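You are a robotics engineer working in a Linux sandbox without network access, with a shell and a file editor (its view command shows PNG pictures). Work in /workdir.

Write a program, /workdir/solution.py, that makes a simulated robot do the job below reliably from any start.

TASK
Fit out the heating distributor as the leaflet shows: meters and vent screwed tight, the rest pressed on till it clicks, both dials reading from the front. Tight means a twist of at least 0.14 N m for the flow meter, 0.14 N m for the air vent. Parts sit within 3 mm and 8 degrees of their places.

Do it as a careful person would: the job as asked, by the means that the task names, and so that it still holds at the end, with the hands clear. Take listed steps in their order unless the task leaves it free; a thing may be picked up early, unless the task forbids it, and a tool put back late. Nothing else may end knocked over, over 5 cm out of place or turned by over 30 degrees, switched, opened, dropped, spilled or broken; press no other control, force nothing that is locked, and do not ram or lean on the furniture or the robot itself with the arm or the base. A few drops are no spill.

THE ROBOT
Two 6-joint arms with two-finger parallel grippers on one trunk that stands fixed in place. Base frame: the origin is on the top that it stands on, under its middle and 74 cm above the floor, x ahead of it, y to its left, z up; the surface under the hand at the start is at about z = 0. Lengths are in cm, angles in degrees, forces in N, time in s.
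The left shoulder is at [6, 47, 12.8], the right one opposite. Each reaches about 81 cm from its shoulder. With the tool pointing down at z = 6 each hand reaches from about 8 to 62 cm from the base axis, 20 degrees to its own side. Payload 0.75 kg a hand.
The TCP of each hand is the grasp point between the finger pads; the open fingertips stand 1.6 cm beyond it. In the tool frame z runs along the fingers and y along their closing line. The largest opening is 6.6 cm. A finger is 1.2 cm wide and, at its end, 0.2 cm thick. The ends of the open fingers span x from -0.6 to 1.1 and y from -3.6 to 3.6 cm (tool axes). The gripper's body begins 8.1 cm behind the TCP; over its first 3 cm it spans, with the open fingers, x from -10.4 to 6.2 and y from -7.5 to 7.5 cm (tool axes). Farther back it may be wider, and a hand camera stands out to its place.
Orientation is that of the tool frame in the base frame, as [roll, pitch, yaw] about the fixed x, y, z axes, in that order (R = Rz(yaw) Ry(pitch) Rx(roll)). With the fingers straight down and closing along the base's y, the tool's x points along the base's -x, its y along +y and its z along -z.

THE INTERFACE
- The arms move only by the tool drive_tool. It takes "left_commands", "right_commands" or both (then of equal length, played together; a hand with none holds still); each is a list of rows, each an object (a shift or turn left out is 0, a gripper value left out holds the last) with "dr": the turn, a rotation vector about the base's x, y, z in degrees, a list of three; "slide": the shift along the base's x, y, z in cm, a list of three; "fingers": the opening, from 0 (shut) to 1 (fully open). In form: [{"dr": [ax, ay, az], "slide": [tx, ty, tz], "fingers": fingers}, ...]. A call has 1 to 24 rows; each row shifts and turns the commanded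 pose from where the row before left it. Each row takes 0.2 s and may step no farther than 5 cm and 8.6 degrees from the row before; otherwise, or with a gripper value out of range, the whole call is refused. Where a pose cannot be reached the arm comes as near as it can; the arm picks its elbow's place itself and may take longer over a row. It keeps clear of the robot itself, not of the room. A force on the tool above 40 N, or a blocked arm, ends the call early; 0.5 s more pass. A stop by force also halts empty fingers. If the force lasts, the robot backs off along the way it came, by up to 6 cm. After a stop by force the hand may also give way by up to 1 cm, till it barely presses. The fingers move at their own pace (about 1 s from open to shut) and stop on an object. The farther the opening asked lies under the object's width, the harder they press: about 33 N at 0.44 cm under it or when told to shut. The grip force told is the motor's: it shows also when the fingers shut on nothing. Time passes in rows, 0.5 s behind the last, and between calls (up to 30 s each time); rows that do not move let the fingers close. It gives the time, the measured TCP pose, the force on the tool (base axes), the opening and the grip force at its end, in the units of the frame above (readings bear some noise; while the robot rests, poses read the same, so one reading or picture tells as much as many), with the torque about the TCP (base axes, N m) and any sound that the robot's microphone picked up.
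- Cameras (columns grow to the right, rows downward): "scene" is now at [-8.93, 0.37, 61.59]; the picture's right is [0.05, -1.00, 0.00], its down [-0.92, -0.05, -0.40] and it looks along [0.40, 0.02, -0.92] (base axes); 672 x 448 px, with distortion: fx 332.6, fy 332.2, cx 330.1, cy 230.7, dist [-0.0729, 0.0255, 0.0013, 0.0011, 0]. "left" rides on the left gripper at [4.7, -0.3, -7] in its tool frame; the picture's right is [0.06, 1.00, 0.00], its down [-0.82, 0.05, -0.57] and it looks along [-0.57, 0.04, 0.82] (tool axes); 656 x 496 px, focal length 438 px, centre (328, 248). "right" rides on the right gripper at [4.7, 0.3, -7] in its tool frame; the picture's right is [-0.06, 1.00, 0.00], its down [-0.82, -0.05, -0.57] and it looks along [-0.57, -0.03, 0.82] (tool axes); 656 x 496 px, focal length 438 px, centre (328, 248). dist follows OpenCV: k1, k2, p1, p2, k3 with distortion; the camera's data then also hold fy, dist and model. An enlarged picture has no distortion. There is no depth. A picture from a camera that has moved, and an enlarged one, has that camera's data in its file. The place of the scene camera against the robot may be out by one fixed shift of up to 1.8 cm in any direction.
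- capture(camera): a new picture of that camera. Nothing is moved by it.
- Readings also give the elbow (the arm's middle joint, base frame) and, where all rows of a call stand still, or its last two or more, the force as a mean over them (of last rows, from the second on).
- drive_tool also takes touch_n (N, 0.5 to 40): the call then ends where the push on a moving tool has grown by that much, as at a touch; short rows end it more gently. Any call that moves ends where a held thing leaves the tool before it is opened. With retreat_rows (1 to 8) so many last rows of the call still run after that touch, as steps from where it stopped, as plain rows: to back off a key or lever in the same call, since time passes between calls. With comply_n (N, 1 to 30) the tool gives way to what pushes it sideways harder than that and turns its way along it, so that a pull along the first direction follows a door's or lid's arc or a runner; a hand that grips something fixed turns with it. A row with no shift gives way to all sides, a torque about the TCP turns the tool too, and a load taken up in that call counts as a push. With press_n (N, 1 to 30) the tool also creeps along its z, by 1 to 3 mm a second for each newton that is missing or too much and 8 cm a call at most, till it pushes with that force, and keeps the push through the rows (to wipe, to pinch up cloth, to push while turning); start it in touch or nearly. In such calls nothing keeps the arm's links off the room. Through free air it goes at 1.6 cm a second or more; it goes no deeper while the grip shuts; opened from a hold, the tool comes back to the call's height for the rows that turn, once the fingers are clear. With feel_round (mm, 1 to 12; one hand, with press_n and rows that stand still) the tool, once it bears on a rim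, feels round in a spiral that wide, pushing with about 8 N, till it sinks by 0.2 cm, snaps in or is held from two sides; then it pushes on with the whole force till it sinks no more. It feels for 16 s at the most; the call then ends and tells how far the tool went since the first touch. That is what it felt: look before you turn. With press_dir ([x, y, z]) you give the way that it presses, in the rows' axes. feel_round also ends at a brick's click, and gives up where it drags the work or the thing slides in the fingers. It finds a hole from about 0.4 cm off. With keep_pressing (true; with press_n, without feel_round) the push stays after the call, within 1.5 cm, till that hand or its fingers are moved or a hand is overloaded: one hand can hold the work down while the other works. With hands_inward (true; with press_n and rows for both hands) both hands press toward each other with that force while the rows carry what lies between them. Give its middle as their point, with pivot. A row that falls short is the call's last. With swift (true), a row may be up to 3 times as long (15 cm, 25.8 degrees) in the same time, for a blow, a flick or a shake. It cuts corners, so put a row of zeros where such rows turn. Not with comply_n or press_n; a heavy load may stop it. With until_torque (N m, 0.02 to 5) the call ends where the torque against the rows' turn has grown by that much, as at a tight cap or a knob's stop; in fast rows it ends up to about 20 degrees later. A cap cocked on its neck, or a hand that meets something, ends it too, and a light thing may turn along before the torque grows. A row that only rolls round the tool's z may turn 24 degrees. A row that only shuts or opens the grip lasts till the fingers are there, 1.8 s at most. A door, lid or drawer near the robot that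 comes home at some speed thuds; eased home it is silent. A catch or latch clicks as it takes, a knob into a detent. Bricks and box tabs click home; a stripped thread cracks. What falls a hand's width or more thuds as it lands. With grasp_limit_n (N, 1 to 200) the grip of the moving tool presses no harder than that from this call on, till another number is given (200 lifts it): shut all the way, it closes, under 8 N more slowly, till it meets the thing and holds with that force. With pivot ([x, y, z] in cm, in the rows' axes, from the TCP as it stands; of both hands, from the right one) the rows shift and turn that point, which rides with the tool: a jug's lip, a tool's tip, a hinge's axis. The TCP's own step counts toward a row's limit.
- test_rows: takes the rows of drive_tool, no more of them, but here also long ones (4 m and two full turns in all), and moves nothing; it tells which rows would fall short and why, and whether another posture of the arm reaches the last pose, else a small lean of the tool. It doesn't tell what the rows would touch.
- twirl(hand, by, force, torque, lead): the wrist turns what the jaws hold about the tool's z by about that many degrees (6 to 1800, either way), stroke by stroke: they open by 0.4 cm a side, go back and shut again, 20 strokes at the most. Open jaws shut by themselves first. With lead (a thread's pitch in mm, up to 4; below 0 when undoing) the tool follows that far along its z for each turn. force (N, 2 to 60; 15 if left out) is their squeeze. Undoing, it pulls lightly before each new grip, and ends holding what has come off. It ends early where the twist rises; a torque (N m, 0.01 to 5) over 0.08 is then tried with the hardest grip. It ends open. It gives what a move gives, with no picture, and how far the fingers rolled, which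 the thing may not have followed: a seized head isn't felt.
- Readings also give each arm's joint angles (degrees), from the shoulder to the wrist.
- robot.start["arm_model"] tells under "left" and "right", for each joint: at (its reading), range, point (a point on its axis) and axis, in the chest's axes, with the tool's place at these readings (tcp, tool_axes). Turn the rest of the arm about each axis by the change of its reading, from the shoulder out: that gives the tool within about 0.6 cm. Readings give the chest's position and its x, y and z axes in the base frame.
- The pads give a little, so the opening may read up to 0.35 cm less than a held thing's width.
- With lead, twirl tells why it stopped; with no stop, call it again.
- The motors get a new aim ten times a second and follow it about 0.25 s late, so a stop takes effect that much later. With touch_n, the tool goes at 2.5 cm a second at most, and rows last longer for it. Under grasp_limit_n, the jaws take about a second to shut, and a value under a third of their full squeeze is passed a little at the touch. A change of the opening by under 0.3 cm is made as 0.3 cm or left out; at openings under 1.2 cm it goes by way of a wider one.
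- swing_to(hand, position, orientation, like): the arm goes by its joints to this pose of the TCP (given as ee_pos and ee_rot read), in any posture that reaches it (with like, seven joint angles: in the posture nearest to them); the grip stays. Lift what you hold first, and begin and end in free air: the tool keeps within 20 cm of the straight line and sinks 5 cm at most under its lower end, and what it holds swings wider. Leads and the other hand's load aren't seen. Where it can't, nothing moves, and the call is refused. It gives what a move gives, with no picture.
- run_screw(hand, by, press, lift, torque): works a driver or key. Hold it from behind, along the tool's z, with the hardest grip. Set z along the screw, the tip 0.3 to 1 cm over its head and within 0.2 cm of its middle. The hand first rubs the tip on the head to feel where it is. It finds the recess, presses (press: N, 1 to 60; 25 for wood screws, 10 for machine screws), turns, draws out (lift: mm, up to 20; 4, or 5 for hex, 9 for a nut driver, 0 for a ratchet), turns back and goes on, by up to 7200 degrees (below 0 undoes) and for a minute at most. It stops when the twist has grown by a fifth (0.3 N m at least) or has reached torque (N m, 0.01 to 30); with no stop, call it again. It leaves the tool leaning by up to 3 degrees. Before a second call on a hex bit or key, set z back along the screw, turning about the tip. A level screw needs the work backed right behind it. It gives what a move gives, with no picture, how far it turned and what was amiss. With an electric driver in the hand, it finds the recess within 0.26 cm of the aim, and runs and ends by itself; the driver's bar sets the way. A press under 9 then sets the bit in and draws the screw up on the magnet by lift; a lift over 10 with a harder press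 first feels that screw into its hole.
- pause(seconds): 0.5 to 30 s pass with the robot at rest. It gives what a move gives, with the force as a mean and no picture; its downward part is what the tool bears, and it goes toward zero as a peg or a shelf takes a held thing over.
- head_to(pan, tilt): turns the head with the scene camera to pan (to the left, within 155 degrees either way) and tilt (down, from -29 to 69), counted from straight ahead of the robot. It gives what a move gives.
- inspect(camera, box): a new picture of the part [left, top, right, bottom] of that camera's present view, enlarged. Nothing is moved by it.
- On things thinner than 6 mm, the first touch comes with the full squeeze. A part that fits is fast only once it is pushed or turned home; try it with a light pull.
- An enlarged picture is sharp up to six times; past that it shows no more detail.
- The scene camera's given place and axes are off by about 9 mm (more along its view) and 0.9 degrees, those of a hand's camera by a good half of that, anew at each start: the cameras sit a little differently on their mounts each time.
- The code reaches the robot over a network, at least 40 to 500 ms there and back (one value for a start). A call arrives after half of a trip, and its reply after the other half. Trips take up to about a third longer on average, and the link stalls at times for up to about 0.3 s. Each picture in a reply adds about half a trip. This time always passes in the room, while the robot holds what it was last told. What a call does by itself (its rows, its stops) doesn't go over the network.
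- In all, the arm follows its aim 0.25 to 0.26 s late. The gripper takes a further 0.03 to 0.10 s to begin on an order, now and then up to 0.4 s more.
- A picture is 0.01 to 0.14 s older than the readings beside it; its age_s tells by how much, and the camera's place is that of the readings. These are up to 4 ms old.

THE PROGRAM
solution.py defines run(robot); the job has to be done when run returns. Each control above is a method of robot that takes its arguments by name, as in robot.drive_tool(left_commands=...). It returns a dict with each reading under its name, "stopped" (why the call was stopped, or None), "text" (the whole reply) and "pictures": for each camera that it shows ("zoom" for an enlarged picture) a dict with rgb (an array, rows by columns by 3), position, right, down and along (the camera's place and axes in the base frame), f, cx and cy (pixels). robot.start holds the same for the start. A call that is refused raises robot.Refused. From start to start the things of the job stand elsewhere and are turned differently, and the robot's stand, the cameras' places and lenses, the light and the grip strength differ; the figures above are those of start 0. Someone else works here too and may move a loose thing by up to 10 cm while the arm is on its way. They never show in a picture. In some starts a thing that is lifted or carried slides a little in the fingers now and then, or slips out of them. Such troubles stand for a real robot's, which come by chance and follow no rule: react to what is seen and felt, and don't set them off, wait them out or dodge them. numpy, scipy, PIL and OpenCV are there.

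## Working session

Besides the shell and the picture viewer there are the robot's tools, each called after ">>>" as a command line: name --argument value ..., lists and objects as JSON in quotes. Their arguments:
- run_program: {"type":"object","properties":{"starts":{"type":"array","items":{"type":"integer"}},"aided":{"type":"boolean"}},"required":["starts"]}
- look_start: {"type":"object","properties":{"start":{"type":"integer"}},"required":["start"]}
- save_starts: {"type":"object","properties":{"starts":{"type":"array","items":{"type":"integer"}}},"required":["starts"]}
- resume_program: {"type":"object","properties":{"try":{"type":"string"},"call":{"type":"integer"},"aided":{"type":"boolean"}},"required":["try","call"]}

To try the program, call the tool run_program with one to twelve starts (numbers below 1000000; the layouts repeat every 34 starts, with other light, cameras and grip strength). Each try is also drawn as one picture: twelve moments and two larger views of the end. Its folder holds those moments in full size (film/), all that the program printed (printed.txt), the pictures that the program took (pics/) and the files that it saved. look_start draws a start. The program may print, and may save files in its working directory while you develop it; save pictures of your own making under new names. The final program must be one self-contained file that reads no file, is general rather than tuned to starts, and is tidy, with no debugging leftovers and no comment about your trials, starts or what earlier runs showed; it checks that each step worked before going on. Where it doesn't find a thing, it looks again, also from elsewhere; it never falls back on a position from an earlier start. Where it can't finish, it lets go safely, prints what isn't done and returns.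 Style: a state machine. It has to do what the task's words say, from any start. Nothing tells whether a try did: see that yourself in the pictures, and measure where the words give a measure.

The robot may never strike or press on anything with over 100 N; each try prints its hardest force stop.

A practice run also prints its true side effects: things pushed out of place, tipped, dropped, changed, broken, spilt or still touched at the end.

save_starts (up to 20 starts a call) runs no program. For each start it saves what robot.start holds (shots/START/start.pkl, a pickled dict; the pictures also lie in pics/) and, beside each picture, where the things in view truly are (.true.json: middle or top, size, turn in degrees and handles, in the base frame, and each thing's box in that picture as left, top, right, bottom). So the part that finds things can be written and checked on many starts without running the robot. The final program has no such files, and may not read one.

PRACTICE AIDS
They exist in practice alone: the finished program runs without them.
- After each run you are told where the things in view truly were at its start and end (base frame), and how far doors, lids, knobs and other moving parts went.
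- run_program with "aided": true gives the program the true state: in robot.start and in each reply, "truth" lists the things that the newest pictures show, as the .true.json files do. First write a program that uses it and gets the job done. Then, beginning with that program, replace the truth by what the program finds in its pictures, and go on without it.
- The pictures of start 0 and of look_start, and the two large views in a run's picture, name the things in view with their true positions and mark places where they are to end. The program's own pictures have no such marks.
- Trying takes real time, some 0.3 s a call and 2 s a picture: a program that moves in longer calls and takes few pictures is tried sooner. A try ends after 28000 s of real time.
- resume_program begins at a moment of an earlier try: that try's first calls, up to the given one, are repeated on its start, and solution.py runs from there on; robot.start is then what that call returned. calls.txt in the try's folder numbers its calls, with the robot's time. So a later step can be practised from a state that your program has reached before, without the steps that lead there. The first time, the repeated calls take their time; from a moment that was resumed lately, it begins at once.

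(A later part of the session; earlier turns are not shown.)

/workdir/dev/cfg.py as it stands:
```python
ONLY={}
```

```bash
cd /workdir && ls && wc -l src/* && cat mk.sh && cat dev/hook.py
```

```text
L
S
__pycache__
dev
mk.sh
mont.py
pics
runs
shots
solution.py
src
start0
   286 src/a_geometry.py
   214 src/b_models.py
   200 src/c_vision.py
   191 src/d_kinematics.py
   158 src/e_arm.py
   275 src/f_finding.py
   307 src/g_world.py
   309 src/h_planning.py
   604 src/i_job.py
  2544 total
#!/bin/bash
cd /workdir; cat src/*.py "$@" > solution.py; python3 -m py_compile solution.py


# ======== dev hook
import os, sys, time, traceback, resource
np.set_printoptions(precision=2, suppress=True, linewidth=200)
LOG = open('log.txt', 'w')
def log(*a): print(*a, file=LOG, flush=True)
class Spy:
    def __init__(s, r): s.r = r; s.start = r.start; s.Refused = r.Refused; s.n = 0; s.t = 0; s.truth = r.start.get('truth'); s.last = r.start; s.said = ''
    def __getattr__(s, name):
        def call(**k):
            x = getattr(s.r, name)(**k); s.n += 1; s.t = x.get('time_s', s.t); s.truth = x.get('truth', s.truth)
            if 'left_width' in x: s.last = x
            extra = [l for l in x['text'].split('\n') if l.strip() and not l.startswith(('left_', 'right_', 'time_s', 'chest', 'head pan', 'stops so far', 'left joints', 'right joints'))]
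            extra = [l for l in extra if 'joints allow a turn' not in l]
            if extra and (name == 'drive_tool' or x.get('heard')): log('  #%d' % s.n, name, '|'.join(extra)[:300])
            return x
        return call
J = [None]
def rel_truth(kind, p):
    R = J[0].robot
    if not R.truth: return ''
    D = [t for t in R.truth if t['name'] == 'heating distributor'][0]; G = J[0].calibration.site(DISTRIBUTOR) @ inverse(pose([*D['centre'][:2], 0]) @ about(2, D['yaw']))
    L = [t for t in R.truth if t['name'] == kind.name and length(place(G, t['centre']) - p) < 2]
    return ' TRUE %s tilt %s yaw %s z %s' % (place(G, L[0]['centre']) - p, L[0]['tilt'], L[0]['yaw'], L[0]['foot_top_z']) if L else ''
def draw(v, solid, T, img, col, others=()):
    P, _ = v.open_edges(solid, T, others)
    for u in v.pixels(place(T, P))[::2]: cv2.circle(img, (int(u[0] * 16), int(u[1] * 16)), 10, col, -1, cv2.LINE_AA, 4)
def snap(view, tag):
    W = J[0].world; img = np.clip(view.rgb / max(1, view.gain[1]) if view.source[0] == 'scene' else view.rgb, 0, 255).astype(np.uint8)
    if view.source[0] == 'scene':
        for p in W.parts: draw(view, p.kind.solid, W.pose_of(p), img, (0, 255, 0))
    else:
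        p = J[0].part
        if p: draw(view, p.kind.solid, W.pose_of(p), img, (0, 255, 0), W.occluders([p]))
    cv2.putText(img, '%d %s' % (J[0].robot.n, tag), (5, 22), 0, 0.7, (255, 255, 0), 2); cv2.imwrite('v%04d.jpg' % J[0].robot.n, img[..., ::-1], [cv2.IMWRITE_JPEG_QUALITY, 80])
def wrap_(cls, name, after=None, before=None):
    f = getattr(cls, name)
    @functools.wraps(f)
    def g(self, *a, **k):
        c = before(self, *a, **k) if before else None
        r = f(self, *a, **k)
        if after: after(self, r, c, *a, **k)
        return r
    setattr(cls, name, g)
def head(name):
    def b(j, *a):
        p = j.part; s = j.stance
        log('%s #%d t%.0f cpu%.0f' % (name.upper(), j.robot.n, j.robot.t, time.process_time()), j.task and (j.task[0].name, j.task[1]), j.arm.hand, 'sb%.1f' % j.setbacks[j.task],
            *(['at', j.world.middle_of(p), 'tilt %.0f' % angle(j.world.pose_of(p)[:3, 2], Z), 'cost %.1f' % s.cost, s.hand, 'slant %.0f' % angle(s.tool[:3, 2], -Z), 'open %.1f' % s.opening, 'elbow %.0f' % joints_for(s.hand, s.tool)[2]] if p and s and s.tool is not None and p in j.world.parts and name in ('approach', 'pick', 'perch', 'set_down', 'press_on_top') else []))
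    return b
for n in 'draw_off get_bearings choose search approach lost pick carry put_away set_down perch press turn screw face recover finish make_room come_away press_on_top'.split():
    if hasattr(Job, n): wrap_(Job, n, before=head(n))
LAST = [None]; TRK = []
def a_track(W, r, c, *a, **k): TRK.append(r); LAST[0] = max(TRK, key=lambda s: 2 * s.support + s.agreement)
wrap_(World, 'track', a_track)
def dump(view, tag, **more):
    import pickle
    j = J[0]; W = j.world
    pickle.dump(dict(rgb=np.clip(view.rgb, 0, 255).astype(np.uint8), f=view.focal, c=view.centre, camera=view.camera, gain=view.gain, name=view.source[0], opening=j.arm.opening, tool=j.arm.tool, mount=j.calibration.mount(j.arm.hand), sites=(W.distributor, W.bench, W.leaflet), parts=[(p.kind.name, p.pose, p.trust, p.seat, p.home, p is j.part) for p in W.parts], **more), open('d%04d_%s.pkl' % (j.robot.n, tag), 'wb'))
def sq(s): return 'sup %.2f agr %.2f shr %.2f n%d' % (s.support, s.agreement, s.share, len(TRK)) if s else '-'
def a_spot(W, r, c, view, part, *a, **k):
    if part is J[0].part:
        f = W.pose_of(part); log('   spot #%d' % J[0].robot.n, r, sq(LAST[0]), 'moved', W.middle_of(part) - c[0], '%.0f' % angle(f[:3, 2], c[1]), 'tilt %.0f' % angle(f[:3, 2], Z), *(['seat', part.pose[:3, 3] - part.kind.seats[part.seat]] if part.seat is not None else []), rel_truth(part.kind, W.middle_of(part))); snap(view, 'spot %s' % r); r or dump(view, 'spot')
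wrap_(World, 'spot', a_spot, lambda W, view, part, *a, **k: (W.middle_of(part), W.pose_of(part)[:3, 2], TRK.clear()))
def a_prep(W, r, c, view):
    d = twist_to(c, W.distributor)
    if r and (length(d[:3]) > 0.15 or r.support < 0.6): log('   D', '%.2f' % r.support, r.count, d)
    if not r and length(J[0].arm.tool[:3, 3] - W.distributor[:3, 3]) < 22 and J[0].arm.tool[2, 3] > 10: log('   D none')
wrap_(World, 'prepare', a_prep, lambda W, view: W.distributor)
def a_surv(W, r, c, view):
    if view.source[0] == 'scene' or len(W.parts) != c: log('   survey', view.source[0], [len(W.loose(k)) for k in ALL], 'missing', [W.missing(k) for k in ALL]); snap(view, 'survey'); view.source[0] == 'scene' and any(W.missing(k) for k in ALL) and dump(view, 'survey')
wrap_(World, 'survey', a_surv, lambda W, *a, **k: len(W.parts)); wrap_(World, 'fill_in', a_surv, lambda W, *a, **k: len(W.parts))
def a_hold(j, r, c, view, slack):
    a, b = inverse(c), inverse(j.grasp); m = j.part.kind.grip.height * Z
    log('   hold #%d' % j.robot.n, r, sq(LAST[0]), 'moved', place(b, m) - place(a, m), 'turn %.1f' % angle(a[:3, 2], b[:3, 2]), 'grip', place(b, m), 'w %.2f' % j.arm.opening, rel_truth(j.part.kind, j.world.middle_of(j.part))); snap(view, 'hold %s' % r); (r and len(TRK) < 2) or dump(view, 'hold', grasp=c)
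wrap_(Job, 'check_hold', a_hold, lambda j, *a: (TRK.clear(), j.grasp)[1])
def armstate(a):
    r = J[0].robot.last; return 'F %s T %s w %.2f/%.0f' % (r[a.hand + '_force'], r[a.hand + '_torque'], a.opening, r[a.hand + '_gripper_force'])
def seatstate(j):
    T = inverse(j.plan.seat) @ j.arm.tool @ inverse(j.grasp); return 'rel %s %s' % (T[:3, 3], np.degrees(T[:2, 2]))
wrap_(Arm, 'glide', lambda a, r, c, *g, **k: k.get('free') is False and log('   down #%d' % J[0].robot.n, twist_to(g[-1], a.tool)[:3], seatstate(J[0]) if J[0].grasp is not None and length(J[0].offset()) < 4 else '', armstate(a)))
wrap_(Arm, 'push', lambda a, r, c, goal, force, point: log('   push', force[2], seatstate(J[0]) if J[0].grasp is not None else twist_to(goal, a.tool), armstate(a)))
wrap_(Arm, 'fingers', lambda a, r, c, o, **k: o == 0 and log('   shut #%d' % J[0].robot.n, 'tool moved', twist_to(c, a.tool)[:3], armstate(a)), lambda a, *x, **k: a.tool)
wrap_(Arm, 'settle', lambda a, r, c, goal, tol, *x, **k: tol < 0.5 and log('   settle', J[0].robot.n - c, twist_to(a.tool, goal)[:3]), lambda *x, **k: J[0].robot.n)
wrap_(Job, 'sweep', lambda j, r, c, frame, grasp, start, end, *a, **k: j.grasp is not None and log('   sweep %.0f>%.0f' % (start, end), 'turned %.0f' % j.part.turned, 'off', twist_to(frame @ about(2, end) @ grasp, j.arm.tool)[:3], armstate(j.arm)))
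wrap_(Job, 'misturn', lambda j, r, c, view: (log('   misturn', r), snap(view, 'misturn %s' % r)))
wrap_(Job, 'pressed', lambda j, r, c, view: j.part.kind in DIALS and j.part.seat is not None and j.misturn(view))
wrap_(Job, 'after', before=lambda j, state, m: log('MISHAP #%d' % j.robot.n, state.__name__, m, *([] if isinstance(m, Mishap) else ['PYERR', traceback.format_exc()])))
LAGS = []
wrap_(Arm, 'follow', lambda a, r, c, path, *x, **k: k.get('free', True) and LAGS.append((a.hand, path[-1], a.joints, c)), lambda a, *x, **k: a.joints)
ALL = KINDS
def run(robot):
    import pickle, glob
    cfg = {}; exec(open('/workdir/dev/cfg.py').read(), globals(), cfg)
    start = next((int(f.split('/')[-2]) for f in glob.glob('/workdir/shots/*/start.pkl') if cfg['ONLY'].get(int(f.split('/')[-2])) and pickle.load(open(f, 'rb'))['pictures']['scene']['f'] == robot.start['pictures']['scene']['f']), None)
    J[0] = job = Job(Spy(robot))
    if start is not None:
        keep = cfg['ONLY'][start]
        for k in ALL:
            for i in range(len(k.seats)):
                if k not in keep and (k, i) not in keep: job.setbacks[k, i] = 99
    try: job.run()
    except Exception: log(traceback.format_exc()); print('CRASH', traceback.format_exc()[-400:])
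    log('END #%d t%.0f cpu%.0f mem%d' % (job.robot.n, job.robot.t, time.process_time(), resource.getrusage(resource.RUSAGE_SELF).ru_maxrss / 1024), job.calibration.state)
    pickle.dump(LAGS, open('lags.pkl', 'wb'))
```

```bash
cd /workdir && cat src/a_geometry.py src/b_models.py
```

```text
"""Fits out the heating distributor: flow meters, air vent, lock collars, adaptor rings, actuator heads and dials.

The distributor, the bench and the parts are found by fitting their shapes to the edges and colours in the
pictures; the same fits calibrate the cameras and the arms. Each part is picked up, brought into its seat (by way
of the table where one hand or one grasp won't do), and screwed tight or pressed till it clicks. The state
machine is the class Job, at the end of the file.
"""

import functools
import itertools
import re
from collections import Counter, namedtuple
from contextlib import suppress
from dataclasses import dataclass

import cv2
import numpy as np
from scipy.spatial import ConvexHull
from scipy.spatial.transform import Rotation

cv2.setNumThreads(1)

# ------------------------------------------------------------------ geometry
# Lengths are in cm and angles in degrees. A pose is a 4 x 4 matrix; a twist is a shift
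# and a turn (a rotation vector) about the pose's own origin.

X, Y, Z = np.eye(3)


def length(v):
    return np.linalg.norm(v, axis=-1)


def unit(v):
    v = np.asarray(v, float)
    return v / np.maximum(length(v), 1e-12)[..., None]


def angle(a, b):
    return np.degrees(np.arccos(np.clip(np.sum(unit(a) * unit(b), -1), -1, 1)))


def bearing(v):
    return np.degrees(np.arctan2(v[..., 1], v[..., 0]))


def wrap(degrees):
    return (degrees + 180) % 360 - 180


def turn(vector):
    return cv2.Rodrigues(np.radians(np.asarray(vector, float)))[0]


def turn_of(matrix):
    return Rotation.from_matrix(matrix).as_rotvec(degrees=True)


def turn_between(a, b):
    """The shortest turn that takes direction a to direction b."""
    axis = np.cross(a, b)
    if length(axis) < 1e-9:
        axis = np.cross(a, X if abs(a[0]) < 0.9 else Y)
    return turn(unit(axis) * angle(a, b))


def about(axis, degrees):
    """Poses turned about axis 0, 1 or 2, for one angle or an array of them."""
    a = np.radians(degrees)
    i, j = (axis + 1) % 3, (axis + 2) % 3
    result = np.zeros(np.shape(a) + (4, 4))
    result[..., 3, 3] = result[..., axis, axis] = 1
    result[..., i, i] = result[..., j, j] = np.cos(a)
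    result[..., j, i] = np.sin(a)
    result[..., i, j] = -result[..., j, i]
    return result


def pose(position=(0, 0, 0), axes=np.eye(3)):
    result = np.eye(4)
    result[:3, :3], result[:3, 3] = axes, position
    return result


def along_axis(position, axis):
    return pose(position, turn_between(Z, unit(axis)))


def inverse(frame):
    return pose(-frame[:3, :3].T @ frame[:3, 3], frame[:3, :3].T)


def place(frame, points):
    return np.asarray(points, float) @ frame[:3, :3].T + frame[:3, 3]


def place_all(frames, points):
    """The points as each of many poses places them."""
    return points @ np.swapaxes(frames[..., :3, :3], -1, -2) + frames[..., None, :3, 3]


def shifted(frame, shift):
    result = frame.copy()
    result[..., :3, 3] += shift
    return result


def nudged(frame, twist):
    return pose(frame[:3, 3] + twist[:3], turn(twist[3:]) @ frame[:3, :3])


def twist_to(frame, goal):
    return np.r_[goal[:3, 3] - frame[:3, 3], turn_of(goal[:3, :3] @ frame[:3, :3].T)]


def lever(offset):
    """Turns a twist about the origin into the same twist about a point at this offset."""
    return np.block([[np.eye(3), np.radians(np.cross(np.eye(3), offset)).T], [np.zeros((3, 3)), np.eye(3)]])


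def certainty(spread, axes=np.eye(3), pivot=(0, 0, 0)):
    """The information matrix of a twist with these standard deviations along the axes at the pivot."""
    to_pivot = np.kron(np.eye(2), axes.T) @ lever(pivot)
    return to_pivot.T @ np.diag(1 / np.square(spread)) @ to_pivot


def ramp(value, zero, one):
    return np.clip((value - zero) / (one - zero), 0, 1)


def grid(xs, ys):
    return np.stack(np.meshgrid(xs, ys, indexing="ij"), -1)


def line(a, b, spacing):
    return np.linspace(a, b, max(2, int(np.ceil(np.linalg.norm(np.subtract(a, b)) / spacing)) + 1))


# -------------------------------------------------------------------- solids

class Lathe:
    """A solid of turned pieces, each (origin, axis, profile).

    A profile lists (radius, height, paint) corners; the paint is that of the band to the
    next corner. Pieces that are only round by approximation come under `rough`: they
    hide and block, but give no edges.
    """

    def __init__(self, pieces, rough=(), spacing=0.2):
        bands, paints, points, tangents, limbs = [], [], [], [], []
        for index, (origin, axis, profile) in enumerate([*pieces, *rough]):
            frame, sharp = along_axis(origin, axis), index < len(pieces)
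            for (r0, h0, paint), (r1, h1, _) in zip(profile, profile[1:]):
                bands.append([*origin, *frame[:3, 2], r0, h0, r1, h1 + 1e-3 * (h0 == h1)])
                paints.append(paint)
                limbs.append(round(abs(h1 - h0) / spacing) * sharp)
            for radius, height in dict.fromkeys(c[:2] for c in profile if c[0] > 0 and sharp):
                spokes = about(2, np.linspace(0, 360, 6 + int(6 * radius / spacing), endpoint=False))
                points.append(place(frame, spokes[:, :3, 0] * radius + Z * height))
                tangents.append(spokes[:, :3, 1] @ frame[:3, :3].T)
        self.bands, self.paints = np.array(bands), np.array(paints)
        self.rim_points, self.rim_tangents = np.vstack(points), np.vstack(tangents)
        self.limb_band = np.repeat(np.arange(len(bands)), limbs)
        self.limb_share = np.concatenate([(np.arange(n) + 0.5) / max(n, 1) for n in limbs])
        ends = np.vstack([self.bands[:, :3] + self.bands[:, 3:6] * self.bands[:, [k]] for k in (7, 9)])
        self.middle = (ends.min(0) + ends.max(0)) / 2
        self.size = np.hypot(length(ends - self.middle), np.r_[self.bands[:, 6], self.bands[:, 8]]).max()

    def edges(self, eye):
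        """Points and directions of the rims and of the outlines as seen from the eye."""
        band = self.bands[self.limb_band]
        origin, axis, (r0, h0, r1, h1) = band[:, :3], band[:, 3:6], band[:, 6:].T
        height = np.sum((eye - origin) * axis, 1)
        out = eye - origin - height[:, None] * axis
        slope, rise = (r1 - r0) / (h1 - h0), self.limb_share * (h1 - h0)
        cos = (r0 + slope * (height - h0)) / np.maximum(length(out), 1e-6)
        sin, keep = np.sqrt(1 - np.minimum(cos ** 2, 1)), np.abs(cos) < 0.99
        points, tangents = [self.rim_points], [self.rim_tangents]
        for side in (1, -1):
            spoke = cos[:, None] * unit(out) + side * sin[:, None] * np.cross(axis, unit(out))
            centre = origin + axis * (h0 + rise)[:, None]
            points.append((centre + spoke * (r0 + slope * rise)[:, None])[keep])
            tangents.append(unit(axis + spoke * slope[:, None])[keep])
        return np.vstack(points), np.vstack(tangents)

    def meet(self, eye, rays):
        """How far each unit ray from the eye goes till it meets each band."""
        origin, axis, (r0, h0, r1, h1) = self.bands[:, :3], self.bands[:, 3:6], self.bands[:, 6:].T
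        offset, slope = eye - origin, (r1 - r0) / (h1 - h0)
        height = np.sum(offset * axis, 1)
        radius = r0 + slope * (height - h0)
        climb = rays @ axis.T
        a = 1 - climb ** 2 * (1 + slope ** 2)
        b = rays @ offset.T - climb * (height + slope * radius)
        square = b * b - a * (np.sum(offset ** 2, 1) - height ** 2 - radius ** 2)
        ray, band = np.nonzero((square > 0) & (a != 0))
        a, b, root = a[ray, band], b[ray, band], np.sqrt(square[ray, band])
        found = np.full(len(ray), np.inf)
        for t in ((-b - root) / a, (-b + root) / a):
            share = (height[band] + t * climb[ray, band] - h0[band]) / (h1 - h0)[band]
            found = np.where((share >= 0) & (share <= 1) & (t > 0) & (t < found), t, found)
        result = np.full(climb.shape, np.inf)
        result[ray, band] = found
        return result

    def depth(self, eye, rays):
        return self.meet(eye, rays).min(1)

    @functools.cache
    def skin(self, spacing):
        """Points all over the surface."""
        points = []
        for band in self.bands:
            spokes = about(2, np.linspace(0, 360, 6 + int(6.3 * max(band[6::2]) / spacing)))[:, :3, 0]
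            circles = [spokes * radius + Z * height for radius, height in line(band[6:8], band[8:], spacing)]
            points.append(place(along_axis(band[:3], band[3:6]), np.vstack(circles)))
        return np.vstack(points)


class Block:
    """A convex solid, given by its corners."""

    def __init__(self, corners):
        self.corners = np.array(corners, float)
        self.planes = np.unique(ConvexHull(self.corners).equations.round(6), axis=0)
        self.middle = (self.corners.min(0) + self.corners.max(0)) / 2
        self.size = length(self.corners - self.middle).max()

    def depth(self, eye, rays):
        closing = rays @ self.planes[:, :3].T
        t = -(self.planes[:, :3] @ eye + self.planes[:, 3]) / np.where(closing == 0, 1e-12, closing)
        enter, leave = np.where(closing < 0, t, 0).max(1), np.where(closing >= 0, t, np.inf).min(1)
        return np.where(enter < leave, enter, np.inf)


def lattice(corners, counts):
    """Points on the faces of a block whose eight corners come in the order of a box's."""
    shares = [np.linspace((1, 0), (0, 1), count) for count in counts]
    points = np.einsum("ai,bj,ck,ijkx->abcx", *shares, np.reshape(corners, (2, 2, 2, 3)))
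    points[1:-1, 1:-1, 1:-1] = np.nan
    return points[np.isfinite(points[..., 0])]


def box(xs, ys, zs):
    return Block(list(itertools.product(xs, ys, zs)))


class Wire:
    """Straight edges, each given by its two ends, and the blocks that hide some of them."""

    def __init__(self, segments, spacing, blocks=()):
        runs = [line(a, b, spacing) for a, b in segments]
        self.points = np.vstack(runs)
        self.tangents = np.vstack([np.tile(unit(run[-1] - run[0]), (len(run), 1)) for run in runs])
        self.blocks = blocks
        self.middle = self.points.mean(0)
        self.size = length(self.points - self.middle).max()

    def edges(self, eye):
        return self.points, self.tangents

    def depth(self, eye, rays):
        return np.min([np.full(len(rays), np.inf), *(block.depth(eye, rays) for block in self.blocks)], 0)


def framework(blocks, spacing):
    """Boxes as one solid with edges."""
    return Wire([(a, b) for block in blocks for a, b in itertools.combinations(block.corners, 2)
                 if np.sum(a != b) == 1], spacing, blocks)


Body = namedtuple("Body", "solid pose")


def first_hit(bodies, eye, rays):
    """How far each unit ray from the eye goes till it meets one of the bodies."""
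    nearest = np.full(len(rays), np.inf)
    for solid, frame in bodies:
        middle = place(frame, solid.middle) - eye
        near = np.flatnonzero(middle @ middle - np.maximum(rays @ middle, 0) ** 2 < solid.size ** 2)
        if len(near):
            depth = solid.depth(place(inverse(frame), eye), rays[near] @ frame[:3, :3])
            nearest[near] = np.minimum(nearest[near], depth)
    return nearest


# -------------------------------------------------------------------- models

FULL_OPENING, FINGERTIP = 6.6, 1.55
FINGER_CORNERS = np.array([(-0.1, 0, 1.55), (0.8, 0, 1.55), (-0.1, 0.15, 1.55), (0.8, 0.15, 1.55),
                           (-2.2, 0.45, -4.7), (1.9, 0.45, -4.7), (-2.2, 0.9, -4.7), (1.9, 3.6, -4.7)])
KNUCKLE_CORNERS = np.array([(2.15, 0.4, -4.1), (2.15, 3.5, -4.1), (2.75, 0.45, -4.6), (2.75, 4.0, -4.6),
                            (2.75, 0.45, -8.1), (2.75, 4.2, -8.1), (1.2, 0.45, -8.1), (1.2, 4.2, -8.1),
                            (1.2, 0.4, -4.1), (1.2, 3.5, -4.1)])
FINGER_BLOCKS = {side: [Block(corners * [1, side, 1]) for corners in (FINGER_CORNERS, KNUCKLE_CORNERS)]
                 for side in (1, -1)}
OPEN_FINGER_EDGES = Wire([(np.multiply(a, [1, side, 1]), np.multiply(b, [1, side, 1]))
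                          for side in (1, -1) for a, b in [((0.77, 3.263, 1.538), (-0.07, 3.263, 1.538)),
                                                           ((-0.128, 3.27, 1.447), (-1.51, 3.596, -3.0)),
                                                           ((0.972, 3.237, 1.428), (1.896, 5.059, -3.0))]], 0.06)


HAND_BLOCKS = [box((-3.2, 3.2), (-7.5, 7.5), (-12, -8.1)),      # the rails that the fingers run on
               box((-10.4, 0), (-3.2, 3.2), (-14, -8.1)),       # a bracket
               box((2.8, 7.0), (-2.8, 2.8), (-11, -5.8)),       # the camera
               box((-3.5, 3.5), (-3.5, 3.5), (-23, -12))]       # the wrist

# The robot's stands: the post of the head and the two arms' bases.
POST = box((-14, 2.5), (-2.5, 2.5), (0, 70))
STANDS = [box((-20, 5.5), (-5.5, 5.5), (0, 3))]
for _y in (47, -47):
    STANDS += [Block([(x, _y + y, z) for x, y in ((16.2, 6), (10, 12), (-20, 12), (16.2, -6), (10, -12), (-20, -12))
                      for z in (0, 2.5)]), box((-20, 13), (_y - 7.5, _y + 7.5), (0, 16))]


# The robot keeps these points of a hand out of a cone round the base of its arm.
GUARDED_POINTS = np.array([(x, side * y, z) for side in (1, -1) for x, y, z in
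                           ((2, 5.4, -6.2), (-1.9, 5.7, -7), (-0.2, 3.4, -1.3), (2.9, 3.9, -8.5), (-6.1, 0, -12.2))])
CONE_RADIUS, CONE_TAPER = 15.7, 0.39


def finger_bodies(tool, opening):
    return [Body(block, tool @ pose(Y * side * opening / 2)) for side in (1, -1) for block in FINGER_BLOCKS[side]]


# The distributor's frame: x along the bars away from the dials, y toward the red bar, z from the table.
BAR_Y, BAR_Z, PORT_TOP, VALVE_SHOULDER, SOCKET_TOP = 3.6, 5.8, 9.08, 8.08, 9.8
CIRCUIT_X, VENT_X, SOCKET_X = (-7.1, -1.6, 3.9, 9.4), 14.8, -12.8


def painted(paint, *corners):
    return [(radius, height, paint) for radius, height in corners]


def drum(paint, radius, low, high):
    return painted(paint, (0, low), (radius, low), (radius, high), (0, high))


def distributor_solid():
    pieces, rough = [], []
    for y, colour in ((BAR_Y, "red"), (-BAR_Y, "blue")):
        bar = (0, y, BAR_Z)
        pieces.append((bar, X, [(1.7, -14.48, "brass"), (1.7, -11.48, colour), (1.7, -10.8, "brass"),
                                (1.7, 16.33, "brass"), (0, 16.33, "brass")]))
        pieces += [(bar, X, drum("grey", 1.87, x - 0.68, x + 0.68)) for x in (-9.79, 12.1)]
        pieces.append(((SOCKET_X, y, 0), Z, painted(colour, (1.1, BAR_Z), (1.1, SOCKET_TOP), (0.58, SOCKET_TOP),
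                                                    (0.43, SOCKET_TOP - 0.12), (0, SOCKET_TOP - 0.12))))
        rough.append((bar, X, drum("grey", 2.1, -16.4, -14.55)))
    port = painted("brass", (1.59, BAR_Z), (1.59, PORT_TOP), (0.84, PORT_TOP), (0.69, PORT_TOP - 0.15),
                   (0, PORT_TOP - 0.15))
    valve = painted("brass", (1.48, BAR_Z), (1.48, VALVE_SHOULDER), (1.0, VALVE_SHOULDER), (1.0, 9.12),
                    (0.85, 9.28), (0, 9.28))
    pieces += [((x, BAR_Y, 0), Z, port) for x in (*CIRCUIT_X, VENT_X)]
    pieces += [((x, -BAR_Y, 0), Z, valve) for x in CIRCUIT_X]
    return Lathe(pieces, rough, spacing=0.25)


DISTRIBUTOR = distributor_solid()
DISTRIBUTOR_FEET = [box((-11, 13.3), (-5, 5), (0, 4.5)),
                    *(box((x - 1.1, x + 1.1), (-7.3, 7.3), (0, 1.5)) for x in (-9.79, 12.1))]
DISTRIBUTOR_MARKS = ([((x, y, BAR_Z + 0.8), "brass", 1) for x in np.arange(-8, 16.5, 2) for y in (BAR_Y, -BAR_Y)]
                     + [((SOCKET_X, BAR_Y, 9), "red", 5), ((SOCKET_X, -BAR_Y, 9), "blue", 5)])

# The bench is the board with its rails and racks. Its frame lies on the table under the
# board's middle, with x toward the leaflet.
BOARD_TOP, BOARD_HALF = 1.2, np.array([14.8, 43.05])
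RACK_X, RAIL_Y, RAIL_TOP = 9.47, 42.68, 1.9
BENCH = framework([box((-14.8, 14.8), (-43.05, 43.05), (0, BOARD_TOP)),
                   box((-14.8, 14.8), (42.3, 43.05), (BOARD_TOP, RAIL_TOP)),
                   box((-14.8, 14.8), (-43.05, -42.3), (BOARD_TOP, RAIL_TOP)),
                   box((7.78, 11.16), (19.73, 40.55), (BOARD_TOP, 2.65)),
                   box((7.78, 11.16), (-39.53, -21.0), (BOARD_TOP, 3.48))], 0.5)
BENCH_MARKS = [((x, y, RAIL_TOP), "orange", 1) for x in np.linspace(-14.4, 14.4, 17) for y in (RAIL_Y, -RAIL_Y)]
TABLE_LOW, TABLE_HIGH = np.array([-42, -60]), np.array([40, 60])

# The leaflet leans back on a wedge behind the board. Its frame lies where its face would meet the table.
SLOPE, LEAFLET_HALF = np.tan(np.radians(30)), 21.05
LEAFLET = Block([(x, side * LEAFLET_HALF, z) for side in (1, -1)
                 for x, z in ((0.3, 0), (0.3, 0.5), (26.2 * SLOPE, 26.2), (17, 26.2), (17, 0))])
LEAFLET_STEPS = [box((z * SLOPE + 0.1, 17), (-LEAFLET_HALF, LEAFLET_HALF), (0, z + 0.4)) for z in np.arange(0, 26, 0.4)]
LEAFLET_CORNERS = [(z * SLOPE, side * LEAFLET_HALF, z) for side, z in ((1, 16), (1, 0.5), (-1, 0.5), (-1, 16))]
LEAFLET_EDGES = Wire(zip(LEAFLET_CORNERS, LEAFLET_CORNERS[1:]), 0.4)
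LEAFLET_MARKS = [mark for white, inset in ((1, 0.5), (-1, -0.5)) for mark in
                 [((0.3 + inset, y, 0.5), "white", white) for y in range(-20, 21, 4)]
                 + [((z * SLOPE, side * (LEAFLET_HALF - inset), z), "white", 2 * white)
                    for z in (3, 8) for side in (1, -1)]]


Grip = namedtuple("Grip", "height depth offset floor")
# The pads take a part's axis at `height`, their tips reaching `depth` past that point,
# which lies at `offset` along the tool's x. No fingertip comes lower on the part than `floor`.


@dataclass(eq=False)
class Kind:
    """A kind of part. Its frame has z along its axis and the origin at its lower end when fitted."""
    name: str
    profile: list
    grip: Grip
    seats: list             # its origin when home, in the distributor's frame
    entry: float            # how far over home it must be to clear its seat,
    mouth: float            # to begin its close fit,
    perch: float            # and at most, when it rests in its seat before it is driven home
    paint: str              # the paint that gives it away, and the least area of it that shows
    area: float
    tilts: tuple            # how it may come to rest, the usual ways first
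    holes: tuple = ()       # its origin when it stands in a rack, in the bench's frame
    tread: tuple = ()       # the radius and the height at which fingertips can press on it
    spares: tuple = ()      # heights and depths of poorer grips, for where the usual one has no room
    neck: float = 0.0       # the radius of a slimmer length that it can be held by

    def __post_init__(self):
        self.solid = Lathe([((0, 0, 0), Z, self.profile)], spacing=0.12)
        self.radius, self.height = np.array([corner[:2] for corner in self.profile]).max(0)


def dial_kind(colour, y):
    profile = (painted("grey", (0, 0), (0.4, 0)) + painted(colour, (0.4, 2.0), (2.0, 2.0), (2.0, 3.25))
               + painted("white", (1.72, 3.38), (0, 3.38)))
    return Kind(colour + " dial", profile, Grip(2.6, 0.6, 0.15, 1.0), [(SOCKET_X, y, SOCKET_TOP - 2.0)],
                entry=2.0, mouth=2.0, perch=0.9, paint=colour, area=0.8,
                tilts=((0, 51, 180), (15, 32, 70, 90, 110, 160)), holes=[(RACK_X, y, 1.48) for y in (-30.3, -23.4)],
                spares=((2.6, 0.35),))


HOOP_TILTS = (0,), (15, 30, 45, 60, 88)
STEM = painted("brass", (0, 0), (0.46, 0), (0.61, 0.15))
METER = Kind("flow meter",
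             STEM + painted("black", (0.61, 1.22), (1.17, 1.22), (1.17, 3.27), (1.02, 3.43))
             + painted("clear", (0.69, 3.43), (0.69, 6.6), (0.5, 6.8), (0, 6.8)),
             Grip(2.45, 0.6, 0.15, 1.5), [(x, BAR_Y, PORT_TOP - 1.22) for x in CIRCUIT_X],
             entry=1.22, mouth=1.22, perch=0.75, paint="black", area=1.5,
             tilts=((0, 92), (75, 108)), holes=[(RACK_X, 21.73 + 5.6 * k, 1.42) for k in range(4)],
             spares=((2.45, 0.35), (1.7, 0.4), (4.5, 0.4), (6.0, 0.4)), neck=0.69)
VENT = Kind("air vent",
            STEM + painted("brass", (0.61, 1.22), (1.38, 1.22), (1.38, 5.0), (1.18, 5.2))
            + painted("black", (0.5, 5.2), (0.5, 5.9), (0, 5.9)),
            Grip(3.3, 0.8, 0.15, 1.5), [(VENT_X, BAR_Y, PORT_TOP - 1.22)],
            entry=1.22, mouth=1.22, perch=0.75, paint="brass", area=2.0,
            tilts=((0, 90), (75, 105)), holes=[(RACK_X, -37.17, 2.24)], spares=((3.3, 0.4), (1.9, 0.4), (4.4, 0.4)))
COLLAR = Kind("lock collar",
              painted("red", (1.25, 0), (1.7, 0), (1.7, 1.23), (1.35, 1.27), (1.25, 1.16), (1.25, 0)),
              Grip(0.7, 0.38, 0.25, 0.32), [(x, BAR_Y, PORT_TOP) for x in CIRCUIT_X],
              entry=5.7, mouth=2.15, perch=0.6, paint="red", area=0.9, tilts=HOOP_TILTS, tread=(1.4, 1.27))
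RING = Kind("adaptor ring",
            painted("grey", (1.04, 0), (1.61, 0), (1.61, 0.88), (1.49, 1.01), (1.16, 1.01), (1.04, 0.88), (1.04, 0)),
            Grip(0.6, 0.34, 0.25, 0.26), [(x, -BAR_Y, VALVE_SHOULDER) for x in CIRCUIT_X],
            entry=1.75, mouth=1.2, perch=0.5, paint="grey", area=0.9, tilts=HOOP_TILTS, tread=(1.22, 1.01))
ACTUATOR = Kind("actuator head",
                painted("shaded", (0, 1.72), (1.09, 1.72), (1.09, 0.88), (1.66, 0.88), (1.66, 0.16))
                + painted("white", (2.0, 0)) + painted("shaded", (2.0, 4.5), (1.7, 4.8))
                + painted("blue", (0.9, 4.8), (0.9, 5.03), (0, 5.03)),
                Grip(2.6, 0.9, 0.2, 1.0), [(x, -BAR_Y, VALVE_SHOULDER + 0.16) for x in CIRCUIT_X],
                entry=1.6, mouth=0.88, perch=0.45, paint="white", area=3.5, tilts=((0, 90, 180), (18, 72, 108, 162)),
                tread=(1.25, 4.8), spares=((2.6, 0.45), (1.0, 0.45), (4.0, 0.45)))
RED_DIAL, BLUE_DIAL = dial_kind("red", BAR_Y), dial_kind("blue", -BAR_Y)
DIALS, THREADED, HOOPS = (RED_DIAL, BLUE_DIAL), (METER, VENT), (COLLAR, RING)
TURNED = THREADED + DIALS
RESTS_ON = {COLLAR: METER, ACTUATOR: RING}
NEEDLE = 150       # the bearing, on an upright dial, of the number that its needle points to
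KINDS = (METER, VENT, COLLAR, RING, ACTUATOR, RED_DIAL, BLUE_DIAL)      # in the leaflet's order


# ------------------------------------------------------------------- terrain

class Terrain:
    """A map of how high things stand."""

    CELL, CORNER, SHAPE = 0.2, np.array([-24, -72]), np.array([520, 720])

    def __init__(self, bodies):
        self.heights = np.zeros(self.SHAPE, np.float32)
        blocks = [place(frame, solid.corners) for solid, frame in bodies if isinstance(solid, Block)]
        for corners in sorted(blocks, key=lambda corners: corners[:, 2].max()):
            outline = cv2.convexHull(((corners[:, :2] - self.CORNER) / self.CELL - 0.5).astype(np.float32))
            cv2.fillConvexPoly(self.heights, np.round(outline[..., ::-1] * 16).astype(np.int32),
                               corners[:, 2].max(), shift=4)
        for solid, frame in bodies:
            if isinstance(solid, Lathe):
                points = place(frame, solid.skin(0.14))
                np.maximum.at(self.heights.ravel(), self.cells(points), points[:, 2].astype(np.float32))
        self.layers = {0: self.heights}

    def cells(self, points):
        i, j = (np.clip(((points[..., k] - self.CORNER[k]) / self.CELL).astype(int), 0, self.SHAPE[k] - 1)
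                for k in (0, 1))
        return i * self.SHAPE[1] + j

    def height(self, points, margin=0.0):
        """The greatest height within a margin round each point; with a margin below 0, the least."""
        steps = round(margin / self.CELL)
        if steps not in self.layers:
            disc = cv2.getStructuringElement(cv2.MORPH_ELLIPSE, (2 * abs(steps) + 1,) * 2)
            self.layers[steps] = (cv2.dilate if steps > 0 else cv2.erode)(self.heights, disc)
        return self.layers[steps].ravel()[self.cells(points)]

    def headroom(self, points, margin=0.0):
        return (points[..., 2] - self.height(points, margin)).min(-1)
```

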